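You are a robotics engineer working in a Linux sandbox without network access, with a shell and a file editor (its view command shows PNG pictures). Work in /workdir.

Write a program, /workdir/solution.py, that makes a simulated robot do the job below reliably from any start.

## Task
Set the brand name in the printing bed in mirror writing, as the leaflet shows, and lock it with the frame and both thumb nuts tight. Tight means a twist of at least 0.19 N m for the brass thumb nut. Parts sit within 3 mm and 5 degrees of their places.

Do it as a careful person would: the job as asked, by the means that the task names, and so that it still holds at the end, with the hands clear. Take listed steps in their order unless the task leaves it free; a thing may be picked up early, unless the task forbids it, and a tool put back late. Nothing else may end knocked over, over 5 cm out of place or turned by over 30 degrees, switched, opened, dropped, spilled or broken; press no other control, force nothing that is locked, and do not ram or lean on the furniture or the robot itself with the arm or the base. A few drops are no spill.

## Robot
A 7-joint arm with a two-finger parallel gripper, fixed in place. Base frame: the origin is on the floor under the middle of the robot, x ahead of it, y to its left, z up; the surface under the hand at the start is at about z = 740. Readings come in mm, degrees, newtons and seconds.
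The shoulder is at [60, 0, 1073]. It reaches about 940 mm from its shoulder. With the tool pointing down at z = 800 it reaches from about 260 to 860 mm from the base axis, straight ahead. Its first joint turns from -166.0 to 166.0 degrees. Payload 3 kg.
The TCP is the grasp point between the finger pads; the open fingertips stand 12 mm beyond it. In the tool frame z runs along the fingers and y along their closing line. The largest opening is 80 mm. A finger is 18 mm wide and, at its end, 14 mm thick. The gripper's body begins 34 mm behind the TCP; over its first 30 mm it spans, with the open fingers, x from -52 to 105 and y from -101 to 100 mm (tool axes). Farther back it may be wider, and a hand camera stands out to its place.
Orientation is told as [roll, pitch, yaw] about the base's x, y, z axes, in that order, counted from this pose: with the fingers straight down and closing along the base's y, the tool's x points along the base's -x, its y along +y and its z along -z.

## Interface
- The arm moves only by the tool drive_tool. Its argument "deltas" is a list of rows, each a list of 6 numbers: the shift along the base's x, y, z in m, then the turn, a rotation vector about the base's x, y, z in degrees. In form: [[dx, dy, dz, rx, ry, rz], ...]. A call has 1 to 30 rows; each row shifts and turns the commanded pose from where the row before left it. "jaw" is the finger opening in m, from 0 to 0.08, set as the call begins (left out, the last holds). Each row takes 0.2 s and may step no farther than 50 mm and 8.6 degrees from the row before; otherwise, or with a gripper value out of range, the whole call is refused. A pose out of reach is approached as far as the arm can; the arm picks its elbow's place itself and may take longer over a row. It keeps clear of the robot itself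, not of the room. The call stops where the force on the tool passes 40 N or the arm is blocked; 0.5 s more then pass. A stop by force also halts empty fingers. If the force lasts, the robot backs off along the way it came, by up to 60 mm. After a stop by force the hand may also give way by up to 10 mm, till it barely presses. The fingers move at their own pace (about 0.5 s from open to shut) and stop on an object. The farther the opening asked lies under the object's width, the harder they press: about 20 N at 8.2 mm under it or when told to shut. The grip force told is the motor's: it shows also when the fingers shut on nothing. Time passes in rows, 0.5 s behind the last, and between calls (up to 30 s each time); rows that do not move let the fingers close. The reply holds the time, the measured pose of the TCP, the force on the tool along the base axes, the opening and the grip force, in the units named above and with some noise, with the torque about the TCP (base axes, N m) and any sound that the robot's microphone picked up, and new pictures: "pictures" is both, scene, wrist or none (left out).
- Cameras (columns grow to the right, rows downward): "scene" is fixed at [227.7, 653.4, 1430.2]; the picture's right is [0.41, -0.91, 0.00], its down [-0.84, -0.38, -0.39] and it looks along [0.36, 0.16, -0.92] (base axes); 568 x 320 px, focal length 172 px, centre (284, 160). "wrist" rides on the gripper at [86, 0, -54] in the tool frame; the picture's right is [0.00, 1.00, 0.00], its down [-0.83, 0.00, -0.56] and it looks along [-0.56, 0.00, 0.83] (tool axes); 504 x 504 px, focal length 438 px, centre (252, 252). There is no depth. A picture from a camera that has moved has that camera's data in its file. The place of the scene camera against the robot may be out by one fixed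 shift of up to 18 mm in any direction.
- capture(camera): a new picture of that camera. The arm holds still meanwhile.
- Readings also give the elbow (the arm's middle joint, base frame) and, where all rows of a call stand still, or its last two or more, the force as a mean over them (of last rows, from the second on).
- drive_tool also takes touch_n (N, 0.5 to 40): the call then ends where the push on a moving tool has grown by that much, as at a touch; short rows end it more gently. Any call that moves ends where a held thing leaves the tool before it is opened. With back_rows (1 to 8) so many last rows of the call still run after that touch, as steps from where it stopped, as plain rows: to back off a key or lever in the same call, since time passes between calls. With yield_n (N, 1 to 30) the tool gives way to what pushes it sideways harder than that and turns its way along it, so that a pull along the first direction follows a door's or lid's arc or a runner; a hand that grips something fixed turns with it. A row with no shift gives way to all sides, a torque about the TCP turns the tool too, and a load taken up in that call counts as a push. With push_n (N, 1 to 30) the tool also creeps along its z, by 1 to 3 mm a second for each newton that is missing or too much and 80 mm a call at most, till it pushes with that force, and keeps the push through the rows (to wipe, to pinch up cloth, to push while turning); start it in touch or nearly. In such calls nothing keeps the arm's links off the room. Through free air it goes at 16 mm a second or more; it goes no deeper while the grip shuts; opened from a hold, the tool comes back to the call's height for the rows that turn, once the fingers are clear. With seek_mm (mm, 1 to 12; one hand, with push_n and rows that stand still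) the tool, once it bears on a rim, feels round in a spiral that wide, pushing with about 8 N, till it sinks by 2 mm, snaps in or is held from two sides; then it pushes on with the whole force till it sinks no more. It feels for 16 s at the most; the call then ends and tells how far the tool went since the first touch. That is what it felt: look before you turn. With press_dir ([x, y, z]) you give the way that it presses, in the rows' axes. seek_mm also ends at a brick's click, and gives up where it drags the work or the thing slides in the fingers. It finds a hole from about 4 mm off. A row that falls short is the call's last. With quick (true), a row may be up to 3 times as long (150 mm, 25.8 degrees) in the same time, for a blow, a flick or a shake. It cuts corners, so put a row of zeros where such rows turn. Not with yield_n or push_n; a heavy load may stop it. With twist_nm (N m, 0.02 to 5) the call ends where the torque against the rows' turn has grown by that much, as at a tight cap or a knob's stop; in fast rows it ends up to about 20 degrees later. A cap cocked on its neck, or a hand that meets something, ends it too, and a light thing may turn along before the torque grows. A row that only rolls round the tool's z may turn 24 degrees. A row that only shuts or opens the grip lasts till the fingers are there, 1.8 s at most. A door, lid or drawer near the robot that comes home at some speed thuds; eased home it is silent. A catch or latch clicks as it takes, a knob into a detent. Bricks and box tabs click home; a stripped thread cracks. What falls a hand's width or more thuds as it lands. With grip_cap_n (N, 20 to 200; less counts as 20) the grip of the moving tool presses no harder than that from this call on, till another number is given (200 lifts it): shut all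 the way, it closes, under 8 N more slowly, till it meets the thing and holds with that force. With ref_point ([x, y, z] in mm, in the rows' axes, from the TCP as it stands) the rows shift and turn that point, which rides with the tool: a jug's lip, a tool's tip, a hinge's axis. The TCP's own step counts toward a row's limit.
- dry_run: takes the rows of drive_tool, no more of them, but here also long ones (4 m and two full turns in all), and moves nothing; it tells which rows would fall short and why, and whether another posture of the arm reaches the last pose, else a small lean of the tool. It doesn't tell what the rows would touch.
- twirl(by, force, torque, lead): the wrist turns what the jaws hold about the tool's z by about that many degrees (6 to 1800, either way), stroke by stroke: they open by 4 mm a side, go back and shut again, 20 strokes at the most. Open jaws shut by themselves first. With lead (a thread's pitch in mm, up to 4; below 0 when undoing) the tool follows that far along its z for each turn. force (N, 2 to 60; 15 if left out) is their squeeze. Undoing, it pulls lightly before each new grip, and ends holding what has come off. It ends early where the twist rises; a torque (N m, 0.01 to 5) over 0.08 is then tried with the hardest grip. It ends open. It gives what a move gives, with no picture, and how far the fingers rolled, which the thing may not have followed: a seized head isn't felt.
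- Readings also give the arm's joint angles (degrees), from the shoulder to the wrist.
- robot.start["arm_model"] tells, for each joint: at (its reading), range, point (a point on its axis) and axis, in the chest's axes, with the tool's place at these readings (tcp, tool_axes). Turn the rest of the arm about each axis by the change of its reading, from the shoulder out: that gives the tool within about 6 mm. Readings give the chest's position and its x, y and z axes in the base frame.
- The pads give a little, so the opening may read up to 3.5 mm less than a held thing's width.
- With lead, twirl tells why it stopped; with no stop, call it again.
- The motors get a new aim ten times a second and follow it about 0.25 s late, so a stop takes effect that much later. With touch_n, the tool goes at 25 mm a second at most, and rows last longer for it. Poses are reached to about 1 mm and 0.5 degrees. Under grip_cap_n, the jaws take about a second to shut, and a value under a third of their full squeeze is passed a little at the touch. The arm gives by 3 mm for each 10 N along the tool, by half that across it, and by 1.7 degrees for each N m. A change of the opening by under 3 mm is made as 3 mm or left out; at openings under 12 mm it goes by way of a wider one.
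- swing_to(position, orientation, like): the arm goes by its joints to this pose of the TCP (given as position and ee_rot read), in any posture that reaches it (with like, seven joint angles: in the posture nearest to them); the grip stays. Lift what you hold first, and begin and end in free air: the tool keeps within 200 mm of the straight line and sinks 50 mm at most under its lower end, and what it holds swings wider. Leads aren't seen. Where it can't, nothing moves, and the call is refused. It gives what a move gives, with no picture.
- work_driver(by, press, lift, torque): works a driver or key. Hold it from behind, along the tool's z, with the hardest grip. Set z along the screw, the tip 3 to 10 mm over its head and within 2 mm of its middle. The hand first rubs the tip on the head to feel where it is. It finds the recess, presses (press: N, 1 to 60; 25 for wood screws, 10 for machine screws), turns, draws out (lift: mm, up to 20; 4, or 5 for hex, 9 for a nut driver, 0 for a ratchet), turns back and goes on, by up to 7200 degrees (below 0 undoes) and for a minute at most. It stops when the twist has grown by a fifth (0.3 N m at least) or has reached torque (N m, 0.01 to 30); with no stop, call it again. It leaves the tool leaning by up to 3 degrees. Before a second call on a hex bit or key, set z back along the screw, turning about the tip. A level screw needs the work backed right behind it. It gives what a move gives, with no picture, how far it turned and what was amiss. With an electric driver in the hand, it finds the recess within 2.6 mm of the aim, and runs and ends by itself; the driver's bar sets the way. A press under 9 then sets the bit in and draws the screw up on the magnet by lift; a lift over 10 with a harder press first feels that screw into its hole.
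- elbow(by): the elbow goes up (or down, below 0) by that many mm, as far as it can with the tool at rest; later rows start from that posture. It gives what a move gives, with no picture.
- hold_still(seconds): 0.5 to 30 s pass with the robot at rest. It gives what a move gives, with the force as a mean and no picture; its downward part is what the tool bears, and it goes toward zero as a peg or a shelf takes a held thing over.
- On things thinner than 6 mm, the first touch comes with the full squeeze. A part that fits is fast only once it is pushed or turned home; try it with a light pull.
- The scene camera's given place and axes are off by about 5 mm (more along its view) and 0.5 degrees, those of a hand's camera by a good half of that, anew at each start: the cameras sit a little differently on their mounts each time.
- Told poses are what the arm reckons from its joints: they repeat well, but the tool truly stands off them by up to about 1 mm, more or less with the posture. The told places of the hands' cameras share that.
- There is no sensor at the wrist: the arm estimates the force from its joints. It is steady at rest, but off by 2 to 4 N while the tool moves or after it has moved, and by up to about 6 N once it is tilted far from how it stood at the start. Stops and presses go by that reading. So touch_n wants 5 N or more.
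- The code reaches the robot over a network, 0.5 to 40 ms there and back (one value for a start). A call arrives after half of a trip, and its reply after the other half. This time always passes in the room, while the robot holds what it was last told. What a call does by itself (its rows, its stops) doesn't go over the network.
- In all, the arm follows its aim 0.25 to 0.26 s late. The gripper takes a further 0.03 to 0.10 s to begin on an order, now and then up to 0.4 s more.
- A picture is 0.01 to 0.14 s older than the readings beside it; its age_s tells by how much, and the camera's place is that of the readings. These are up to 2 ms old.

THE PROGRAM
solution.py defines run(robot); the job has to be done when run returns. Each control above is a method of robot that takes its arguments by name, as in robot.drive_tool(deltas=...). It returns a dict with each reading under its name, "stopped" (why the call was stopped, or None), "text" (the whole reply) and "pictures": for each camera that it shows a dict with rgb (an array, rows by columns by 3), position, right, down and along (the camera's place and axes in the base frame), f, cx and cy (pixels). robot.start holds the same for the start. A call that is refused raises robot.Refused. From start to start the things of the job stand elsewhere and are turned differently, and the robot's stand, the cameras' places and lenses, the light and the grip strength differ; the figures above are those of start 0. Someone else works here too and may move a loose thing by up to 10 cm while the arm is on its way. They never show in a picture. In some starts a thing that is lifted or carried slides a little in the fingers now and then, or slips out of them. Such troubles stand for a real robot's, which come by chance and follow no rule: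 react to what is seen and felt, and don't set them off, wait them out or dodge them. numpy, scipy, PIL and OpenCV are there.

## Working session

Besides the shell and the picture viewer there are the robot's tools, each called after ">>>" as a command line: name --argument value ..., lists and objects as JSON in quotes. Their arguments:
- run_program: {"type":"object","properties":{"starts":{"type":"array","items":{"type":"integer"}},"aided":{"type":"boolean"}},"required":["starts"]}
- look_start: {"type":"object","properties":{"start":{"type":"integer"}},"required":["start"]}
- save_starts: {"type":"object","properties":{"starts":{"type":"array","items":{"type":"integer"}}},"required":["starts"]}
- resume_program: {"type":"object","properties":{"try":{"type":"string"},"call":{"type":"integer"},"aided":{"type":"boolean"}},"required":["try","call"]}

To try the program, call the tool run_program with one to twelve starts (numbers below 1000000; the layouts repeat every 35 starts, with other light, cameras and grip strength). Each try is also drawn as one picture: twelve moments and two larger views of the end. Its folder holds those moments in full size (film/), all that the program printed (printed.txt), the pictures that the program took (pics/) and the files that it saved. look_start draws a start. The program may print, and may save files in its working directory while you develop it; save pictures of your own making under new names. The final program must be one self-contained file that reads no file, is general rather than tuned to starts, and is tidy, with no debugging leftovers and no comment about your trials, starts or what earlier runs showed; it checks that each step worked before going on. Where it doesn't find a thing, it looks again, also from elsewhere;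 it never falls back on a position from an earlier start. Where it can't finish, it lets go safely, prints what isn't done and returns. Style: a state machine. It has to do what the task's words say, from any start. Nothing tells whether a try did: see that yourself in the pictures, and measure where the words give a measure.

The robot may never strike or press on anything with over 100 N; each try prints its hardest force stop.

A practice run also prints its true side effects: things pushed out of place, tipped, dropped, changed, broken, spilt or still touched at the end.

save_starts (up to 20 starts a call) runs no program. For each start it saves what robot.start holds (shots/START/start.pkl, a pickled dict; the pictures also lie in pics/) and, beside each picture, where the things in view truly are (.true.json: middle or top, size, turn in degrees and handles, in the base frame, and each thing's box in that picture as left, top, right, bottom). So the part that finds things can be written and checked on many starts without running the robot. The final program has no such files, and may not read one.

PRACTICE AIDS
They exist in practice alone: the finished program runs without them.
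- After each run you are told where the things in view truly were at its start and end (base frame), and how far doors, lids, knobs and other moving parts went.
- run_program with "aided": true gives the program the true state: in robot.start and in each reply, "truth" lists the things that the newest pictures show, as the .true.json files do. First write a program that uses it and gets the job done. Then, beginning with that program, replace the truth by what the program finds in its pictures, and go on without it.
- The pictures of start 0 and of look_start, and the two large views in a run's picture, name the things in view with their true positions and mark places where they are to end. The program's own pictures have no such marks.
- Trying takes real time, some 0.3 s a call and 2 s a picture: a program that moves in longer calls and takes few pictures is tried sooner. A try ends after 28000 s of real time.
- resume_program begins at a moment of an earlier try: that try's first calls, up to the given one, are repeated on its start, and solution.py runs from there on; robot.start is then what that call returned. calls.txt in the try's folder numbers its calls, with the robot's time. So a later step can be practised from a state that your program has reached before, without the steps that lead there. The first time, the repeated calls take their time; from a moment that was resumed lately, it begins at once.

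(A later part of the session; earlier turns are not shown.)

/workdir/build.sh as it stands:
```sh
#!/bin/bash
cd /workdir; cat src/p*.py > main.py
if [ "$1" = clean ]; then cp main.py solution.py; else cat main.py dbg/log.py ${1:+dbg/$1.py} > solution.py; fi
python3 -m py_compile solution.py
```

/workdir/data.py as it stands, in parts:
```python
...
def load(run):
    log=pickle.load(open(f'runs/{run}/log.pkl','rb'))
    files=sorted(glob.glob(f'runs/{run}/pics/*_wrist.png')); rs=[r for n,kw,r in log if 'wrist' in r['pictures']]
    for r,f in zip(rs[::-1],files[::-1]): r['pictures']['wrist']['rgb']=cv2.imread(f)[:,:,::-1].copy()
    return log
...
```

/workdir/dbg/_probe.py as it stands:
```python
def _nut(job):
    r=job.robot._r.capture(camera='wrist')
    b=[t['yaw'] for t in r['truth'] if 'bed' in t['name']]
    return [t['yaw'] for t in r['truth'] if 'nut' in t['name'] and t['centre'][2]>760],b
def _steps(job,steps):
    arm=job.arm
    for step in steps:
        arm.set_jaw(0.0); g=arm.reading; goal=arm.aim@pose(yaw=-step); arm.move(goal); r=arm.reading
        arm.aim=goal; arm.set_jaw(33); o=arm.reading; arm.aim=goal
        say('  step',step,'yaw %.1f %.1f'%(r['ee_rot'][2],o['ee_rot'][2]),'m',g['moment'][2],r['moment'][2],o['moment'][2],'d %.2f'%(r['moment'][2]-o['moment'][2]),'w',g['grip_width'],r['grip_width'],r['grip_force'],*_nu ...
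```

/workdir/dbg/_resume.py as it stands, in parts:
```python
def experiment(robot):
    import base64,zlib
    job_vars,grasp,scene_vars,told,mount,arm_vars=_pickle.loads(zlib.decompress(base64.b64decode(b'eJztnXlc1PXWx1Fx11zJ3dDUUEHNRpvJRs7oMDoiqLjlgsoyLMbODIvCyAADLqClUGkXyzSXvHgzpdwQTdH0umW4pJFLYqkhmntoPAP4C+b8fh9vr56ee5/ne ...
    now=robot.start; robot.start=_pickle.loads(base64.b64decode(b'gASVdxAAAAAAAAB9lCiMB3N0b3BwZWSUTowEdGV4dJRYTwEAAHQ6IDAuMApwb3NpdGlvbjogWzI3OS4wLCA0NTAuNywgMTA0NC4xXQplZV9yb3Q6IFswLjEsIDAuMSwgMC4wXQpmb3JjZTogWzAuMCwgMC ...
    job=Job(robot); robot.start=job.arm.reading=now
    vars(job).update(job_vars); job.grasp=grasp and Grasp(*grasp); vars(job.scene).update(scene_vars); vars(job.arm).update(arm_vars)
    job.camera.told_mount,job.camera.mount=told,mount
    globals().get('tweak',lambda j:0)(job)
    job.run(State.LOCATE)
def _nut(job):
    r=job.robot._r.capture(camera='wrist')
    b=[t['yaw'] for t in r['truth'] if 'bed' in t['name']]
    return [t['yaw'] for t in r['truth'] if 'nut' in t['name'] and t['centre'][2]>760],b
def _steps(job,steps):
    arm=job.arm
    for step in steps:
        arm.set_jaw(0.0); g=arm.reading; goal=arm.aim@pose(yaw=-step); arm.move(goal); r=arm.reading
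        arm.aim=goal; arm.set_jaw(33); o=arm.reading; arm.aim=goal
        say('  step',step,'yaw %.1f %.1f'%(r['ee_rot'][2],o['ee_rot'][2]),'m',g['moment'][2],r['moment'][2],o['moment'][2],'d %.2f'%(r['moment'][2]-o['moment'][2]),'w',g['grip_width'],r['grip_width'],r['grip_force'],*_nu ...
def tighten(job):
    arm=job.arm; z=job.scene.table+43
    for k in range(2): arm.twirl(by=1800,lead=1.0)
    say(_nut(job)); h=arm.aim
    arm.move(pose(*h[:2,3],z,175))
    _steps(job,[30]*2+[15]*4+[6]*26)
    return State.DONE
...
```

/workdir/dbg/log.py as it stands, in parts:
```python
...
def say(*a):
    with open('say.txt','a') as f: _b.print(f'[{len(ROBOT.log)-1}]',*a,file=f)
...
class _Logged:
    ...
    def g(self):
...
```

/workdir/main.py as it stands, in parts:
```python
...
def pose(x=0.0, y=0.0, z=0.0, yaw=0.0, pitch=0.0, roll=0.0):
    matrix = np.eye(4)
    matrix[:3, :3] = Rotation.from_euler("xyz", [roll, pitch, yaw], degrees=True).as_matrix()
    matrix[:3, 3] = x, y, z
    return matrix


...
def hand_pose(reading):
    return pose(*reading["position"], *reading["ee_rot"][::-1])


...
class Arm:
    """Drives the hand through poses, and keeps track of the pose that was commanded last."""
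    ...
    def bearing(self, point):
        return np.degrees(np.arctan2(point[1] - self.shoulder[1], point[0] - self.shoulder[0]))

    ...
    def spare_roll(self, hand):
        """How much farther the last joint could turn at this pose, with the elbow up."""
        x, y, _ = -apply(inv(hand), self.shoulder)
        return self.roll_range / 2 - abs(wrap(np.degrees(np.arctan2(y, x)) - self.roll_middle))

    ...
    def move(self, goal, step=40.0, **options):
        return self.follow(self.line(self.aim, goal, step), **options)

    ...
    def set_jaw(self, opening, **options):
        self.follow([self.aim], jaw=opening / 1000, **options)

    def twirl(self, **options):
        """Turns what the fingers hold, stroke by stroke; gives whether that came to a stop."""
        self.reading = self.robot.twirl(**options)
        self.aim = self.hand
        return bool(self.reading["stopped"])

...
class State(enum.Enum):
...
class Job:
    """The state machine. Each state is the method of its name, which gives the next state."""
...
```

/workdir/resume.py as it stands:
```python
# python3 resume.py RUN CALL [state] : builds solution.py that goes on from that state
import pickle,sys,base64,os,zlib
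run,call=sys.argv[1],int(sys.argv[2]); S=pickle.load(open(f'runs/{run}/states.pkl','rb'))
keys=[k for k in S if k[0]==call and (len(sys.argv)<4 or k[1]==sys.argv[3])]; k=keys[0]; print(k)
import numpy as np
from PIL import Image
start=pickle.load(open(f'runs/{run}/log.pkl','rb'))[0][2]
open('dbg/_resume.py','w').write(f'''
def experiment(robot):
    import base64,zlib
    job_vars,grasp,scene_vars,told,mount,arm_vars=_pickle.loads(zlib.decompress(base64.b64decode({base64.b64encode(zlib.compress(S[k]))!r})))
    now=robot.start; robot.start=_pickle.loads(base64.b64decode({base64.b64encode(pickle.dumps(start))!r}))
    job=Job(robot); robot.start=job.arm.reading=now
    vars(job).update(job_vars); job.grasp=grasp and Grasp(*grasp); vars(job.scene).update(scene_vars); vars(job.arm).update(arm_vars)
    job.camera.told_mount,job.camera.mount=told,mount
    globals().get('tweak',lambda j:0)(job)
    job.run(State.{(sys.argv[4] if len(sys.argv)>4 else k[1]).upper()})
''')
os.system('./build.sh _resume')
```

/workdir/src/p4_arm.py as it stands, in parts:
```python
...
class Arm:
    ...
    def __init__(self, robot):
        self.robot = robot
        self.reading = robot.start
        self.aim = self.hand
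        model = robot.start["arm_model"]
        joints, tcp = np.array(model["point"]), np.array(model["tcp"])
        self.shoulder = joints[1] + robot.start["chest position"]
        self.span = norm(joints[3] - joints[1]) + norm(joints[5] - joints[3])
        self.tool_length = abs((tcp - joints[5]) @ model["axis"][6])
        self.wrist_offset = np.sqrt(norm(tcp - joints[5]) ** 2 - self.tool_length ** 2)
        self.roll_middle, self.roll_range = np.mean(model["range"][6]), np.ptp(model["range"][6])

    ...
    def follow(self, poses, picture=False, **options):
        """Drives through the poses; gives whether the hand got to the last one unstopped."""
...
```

```bash
cd /workdir; python3 - <<'E'
from data import *
log=pickle.load(open('runs/018_start11/log.pkl','rb'))
l0=pickle.load(open('runs/014_start11/log.pkl','rb'))
print(l0[0][2]['arm_model']['range'])
class R: start=l0[0][2]
arm=Arm(R)
for i in (7,10,11,12,13,14,15,18):
    n,k,r=log[i]; h=hand_pose(r); print(i,n,r['ee_rot'],r['joint angles'],'spare %.0f'%arm.spare_roll(h),'bear %.0f'%arm.bearing(h[:3,3]),np.sum(k.get('deltas',[[0]*6]),0).round(3),r['stopped'])
E
```

```text
[[-164.0, 164.0], [-99.0, 99.0], [-164.0, 164.0], [6.0, 174.0], [-164.0, 164.0], [-33.0, 179.0], [-209.0, 119.0]]
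7 drive_tool [0.3, -0.2, 95.1] [10.0, 33.0, 29.9, 121.4, -29.4, 32.9, -34.0] spare 155 bear 41 [-1.9900e-01  4.5000e-02 -3.0000e-03  3.4000e-02 -3.8000e-02  7.4784e+01] None
10 drive_tool [0.0, 0.2, 95.0] [12.0, 35.6, 27.5, 120.6, -31.8, 31.0, -32.1] spare 155 bear 41 [ 0.     0.    -0.017 -0.    -0.     0.   ] stopped in row 4: the force on the tool changed by as much as was asked; the commanded pose now lies on the row's line, as far along as the tool got
11 twirl [-0.2, 0.4, -95.6] [63.7, 33.9, -20.8, 121.5, 25.5, 28.5, 119.1] spare -14 bear 41 [0 0 0 0 0 0] None
12 twirl [0.5, 0.8, -95.9] [64.7, 34.3, -21.6, 121.8, 27.0, 27.5, 118.5] spare -14 bear 41 [0 0 0 0 0 0] None
13 drive_tool [0.3, 0.5, -122.7] [111.2, 84.2, -76.7, 115.9, 90.9, 75.1, 118.6] spare 13 bear 41 [ 0.0000e+00  0.0000e+00  2.0000e-03 -1.1200e-01  8.4500e-01 -8.9096e+01] None
14 drive_tool [0.2, 0.5, -122.8] [111.2, 84.1, -76.6, 115.9, 90.8, 75.0, 118.6] spare 13 bear 41 [0. 0. 0. 0. 0. 0.] None
15 drive_tool [0.2, 0.5, -122.8] [111.2, 84.1, -76.6, 115.9, 90.8, 75.0, 118.6] spare 13 bear 41 [  0.      0.      0.      0.246   0.146 -29.999] None
18 drive_tool [0.1, 0.5, -122.8] [111.1, 84.1, -76.6, 115.9, 90.8, 75.1, 118.5] spare 13 bear 41 [  0.      0.      0.      0.182   0.188 -29.999] None
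```

```bash
cd /workdir; python3 - <<'E'
s=open('src/p4_arm.py').read()
s=s.replace('''        self.aim = self.hand
        return bool(self.reading["stopped"])
''','''        self.aim, stopped = self.hand, self.reading["stopped"]
        wound = self.reading["joint angles"][6] - self.roll_middle
        if abs(wound) > 90 and self.reading["grip_force"] < 5:
            self.follow([self.aim @ pose(yaw=np.sign(wound) * turn) for turn in range(8, 81, 8)])
        return stopped
''')
open('src/p4_arm.py','w').write(s)
E
sed -i 's/z,175))/z,165))/; s/\[30\]\*2+\[15\]\*4+\[6\]\*26/[30]*2+[15]*4+[5]*24/' dbg/_resume.py; ./build.sh _resume
```

```text
(no output)
```

>>> resume_program --try "014_start11" --call 168 --aided true

```text
start 11: the program ran to its end; ended at 575 s after 136 calls; force stops 0; side effects: none; picture: runs/019_start11/film.png
truly, at the start (base frame, mm): letter m block middle [270.0, 395.0, 756.0], turned 151.0 degrees; letter a block middle [184.0, 545.0, 756.0], turned -120.0 degrees; letter r block middle [377.0, 276.0, 756.0], turned -115.0 degrees; letter l block middle [604.0, 373.0, 756.0], turned 142.0 degrees; letter i block middle [662.0, 475.0, 756.0], turned -136.0 degrees; letter c block middle [168.0, 478.0, 756.0], turned 68.0 degrees; letter o block middle [494.0, 193.0, 756.0], turned 144.0 degrees; letter t block middle [97.0, 565.0, 756.0], turned 85.0 degrees; locking frame middle [456.0, 553.0, 756.0], turned -39.0 degrees; brass thumb nut middle [351.0, 372.0, 747.0], turned 99.0 degrees; brass thumb nut middle [685.0, 329.0, 747.0], turned -122.0 degrees; printing bed middle [394.0, 465.0, 759.0], turned -45.0 degrees; frame rest middle [456.0, 553.0, 747.0], turned -39.0 degrees
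truly, at the end (base frame, mm): letter m block middle [448.0, 411.0, 768.0], turned -45.0 degrees; letter a block middle [428.0, 431.0, 768.0], turned -45.0 degrees; letter c block middle [371.0, 488.0, 768.0], turned -45.0 degrees; letter o block middle [355.0, 504.0, 768.0], turned -45.0 degrees; letter t block middle [339.0, 521.0, 768.0], turned -46.0 degrees; locking frame middle [394.0, 464.0, 764.0], turned -46.0 degrees; brass thumb nut middle [351.0, 372.0, 747.0], turned 99.0 degrees; brass thumb nut middle [485.0, 372.0, 774.0], turned -77.0 degrees; printing bed middle [394.0, 465.0, 759.0], turned -45.0 degrees; frame rest middle [456.0, 554.0, 747.0], turned -39.0 degrees; leaflet middle [644.0, 722.0, 873.0], turned -48.0 degrees
real 347 cpu 1 calls 106
```

```bash
cd /workdir; cat runs/019_start11/say.txt | tail -32
```

```text
[13]     twirl [486.1, 372.9, 780.9] 38.3 {'stopped': None, 'fingers rolled': 980.0}
[14] ([46.0], [-45.0])
[18]   step 30 yaw 135.1 135.1 m 0.14 0.01 0.03 d -0.02 w 24.1 24.1 38.7 [16.0] [-45.0]
[21]   step 30 yaw 105.1 105.0 m 0.03 0.05 0.08 d -0.03 w 24.1 24.1 38.9 [-14.0] [-45.0]
[24]   step 15 yaw 90.1 90.1 m 0.07 0.0 0.0 d 0.00 w 24.1 24.1 39.2 [-28.0] [-45.0]
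[27]   step 15 yaw 75.1 75.1 m 0.01 0.05 0.03 d 0.02 w 24.1 24.1 38.8 [-43.0] [-45.0]
[30]   step 15 yaw 60.2 60.2 m 0.03 0.24 0.12 d 0.12 w 24.1 24.1 39.2 [-58.0] [-45.0]
[33]   step 15 yaw 45.1 45.1 m 0.15 0.1 0.0 d 0.10 w 24.1 23.5 39.1 [-62.0] [-45.0]
[36]   step 5 yaw 40.5 40.0 m 0.0 0.25 0.05 d 0.20 w 23.5 23.5 39.1 [-64.0] [-45.0]
[39]   step 5 yaw 35.6 35.1 m 0.0 0.29 0.09 d 0.20 w 23.5 23.5 39.3 [-68.0] [-45.0]
[42]   step 5 yaw 30.8 29.8 m 0.0 0.33 0.0 d 0.33 w 23.5 23.5 38.8 [-72.0] [-45.0]
[45]   step 5 yaw 25.9 24.9 m 0.07 0.34 -0.01 d 0.35 w 23.5 23.5 38.9 [-75.0] [-45.0]
[48]   step 5 yaw 20.6 20.0 m 0.04 0.46 0.1 d 0.36 w 23.8 23.8 39.0 [-75.0] [-45.0]
[51]   step 5 yaw 15.5 15.0 m 0.21 0.27 0.01 d 0.26 w 23.8 24.1 39.1 [-75.0] [-45.0]
[54]   step 5 yaw 10.3 10.2 m 0.11 0.31 0.11 d 0.20 w 24.1 24.1 39.0 [-75.0] [-45.0]
[57]   step 5 yaw 5.3 5.0 m -0.03 0.18 0.1 d 0.08 w 23.8 23.8 39.1 [-75.0] [-45.0]
[60]   step 5 yaw 0.4 -0.2 m -0.09 0.14 0.0 d 0.14 w 23.8 23.5 39.0 [-75.0] [-45.0]
[63]   step 5 yaw -4.1 -5.1 m -0.02 0.47 0.04 d 0.43 w 23.5 23.5 39.0 [-76.0] [-45.0]
[66]   step 5 yaw -9.5 -10.1 m 0.05 0.31 0.05 d 0.26 w 23.5 23.8 38.6 [-76.0] [-45.0]
[69]   step 5 yaw -14.4 -14.9 m 0.12 0.31 0.11 d 0.20 w 23.8 24.1 38.5 [-76.0] [-45.0]
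[72]   step 5 yaw -19.7 -19.7 m 0.02 0.21 -0.01 d 0.22 w 24.1 24.1 39.5 [-76.0] [-45.0]
[75]   step 5 yaw -24.6 -25.2 m -0.03 0.09 0.02 d 0.07 w 24.1 23.8 39.8 [-76.0] [-45.0]
[78]   step 5 yaw -29.7 -29.8 m -0.03 0.22 0.1 d 0.12 w 23.8 23.5 38.8 [-76.0] [-45.0]
[81]   step 5 yaw -34.2 -34.8 m 0.14 0.41 0.09 d 0.32 w 23.5 23.5 38.7 [-76.0] [-45.0]
[84]   step 5 yaw -39.1 -40.0 m 0.14 0.52 0.12 d 0.40 w 23.5 23.8 38.9 [-77.0] [-45.0]
[87]   step 5 yaw -44.2 -44.8 m 0.11 0.48 0.19 d 0.29 w 23.8 24.1 38.6 [-77.0] [-45.0]
[90]   step 5 yaw -49.6 -50.2 m 0.17 0.24 0.09 d 0.15 w 24.1 24.1 39.0 [-77.0] [-45.0]
[93]   step 5 yaw -54.6 -55.2 m 0.11 0.22 0.14 d 0.08 w 24.1 23.8 39.2 [-77.0] [-45.0]
[96]   step 5 yaw -59.6 -59.8 m 0.08 0.15 0.03 d 0.12 w 23.8 23.5 39.1 [-77.0] [-45.0]
[99]   step 5 yaw -64.2 -64.8 m -0.03 0.26 -0.05 d 0.31 w 23.5 23.5 38.8 [-77.0] [-45.0]
[102]   step 5 yaw -69.3 -70.0 m -0.07 0.37 -0.04 d 0.41 w 23.5 23.8 39.1 [-77.0] [-45.0]
[105]   step 5 yaw -74.3 -74.8 m 0.0 0.22 -0.02 d 0.24 w 23.8 24.1 39.4 [-77.0] [-45.0]
```

```bash
cd /workdir
python3 resume.py 017_start0 195 tighten; sed -i 's/job.run(State/job.arm.reading=now; job.arm.aim=job.arm.hand; job.run(State/' dbg/_resume.py; cat dbg/_probe.py >> dbg/_resume.py; cat >> dbg/_resume.py <<'E'
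def tighten(job):
    arm=job.arm; z=job.scene.table+43; job.held=None
    h=job.scene.bed@pose(130,0,43)
    say(_nut(job))
    arm.move(pose(*h[:3,3],100))
    arm.twirl(by=1800,lead=1.0,torque=0.08); say(_nut(job))
    arm.move(pose(*h[:3,3],160))
    _steps(job,[5]*26)
    for k in range(3):
        arm.move(pose(*h[:3,3],160)); arm.set_jaw(0.0); g=arm.aim
        arm.follow([g@pose(yaw=-7.5*k) for k in range(1,17)]); arm.set_jaw(33); say('37deg/s',_nut(job))
    for k in range(3):
        arm.move(pose(*h[:3,3],160)); arm.set_jaw(0.0); g=arm.aim
        arm.reading=job.robot.drive_tool(deltas=[[0,0,0,0,0,-22]]*6); arm.aim=arm.hand; arm.set_jaw(33); say('110deg/s',_nut(job),arm.reading['ee_rot'])
    for k in range(2):
        arm.move(pose(*h[:3,3],100)); arm.twirl(by=360,lead=1.0,torque=0.32); say(_nut(job))
    return State.DONE
Job.tighten=tighten
E
./build.sh _resume; sed -n 196,201p runs/017_start0/calls.txt | cut -c1-150
```

```text
(195, 'tighten')
196 463.8 s twirl
197 464.5 s drive_tool
198 530.5 s twirl
199 531.2 s drive_tool
200 607.1 s twirl
201 607.8 s drive_tool
```

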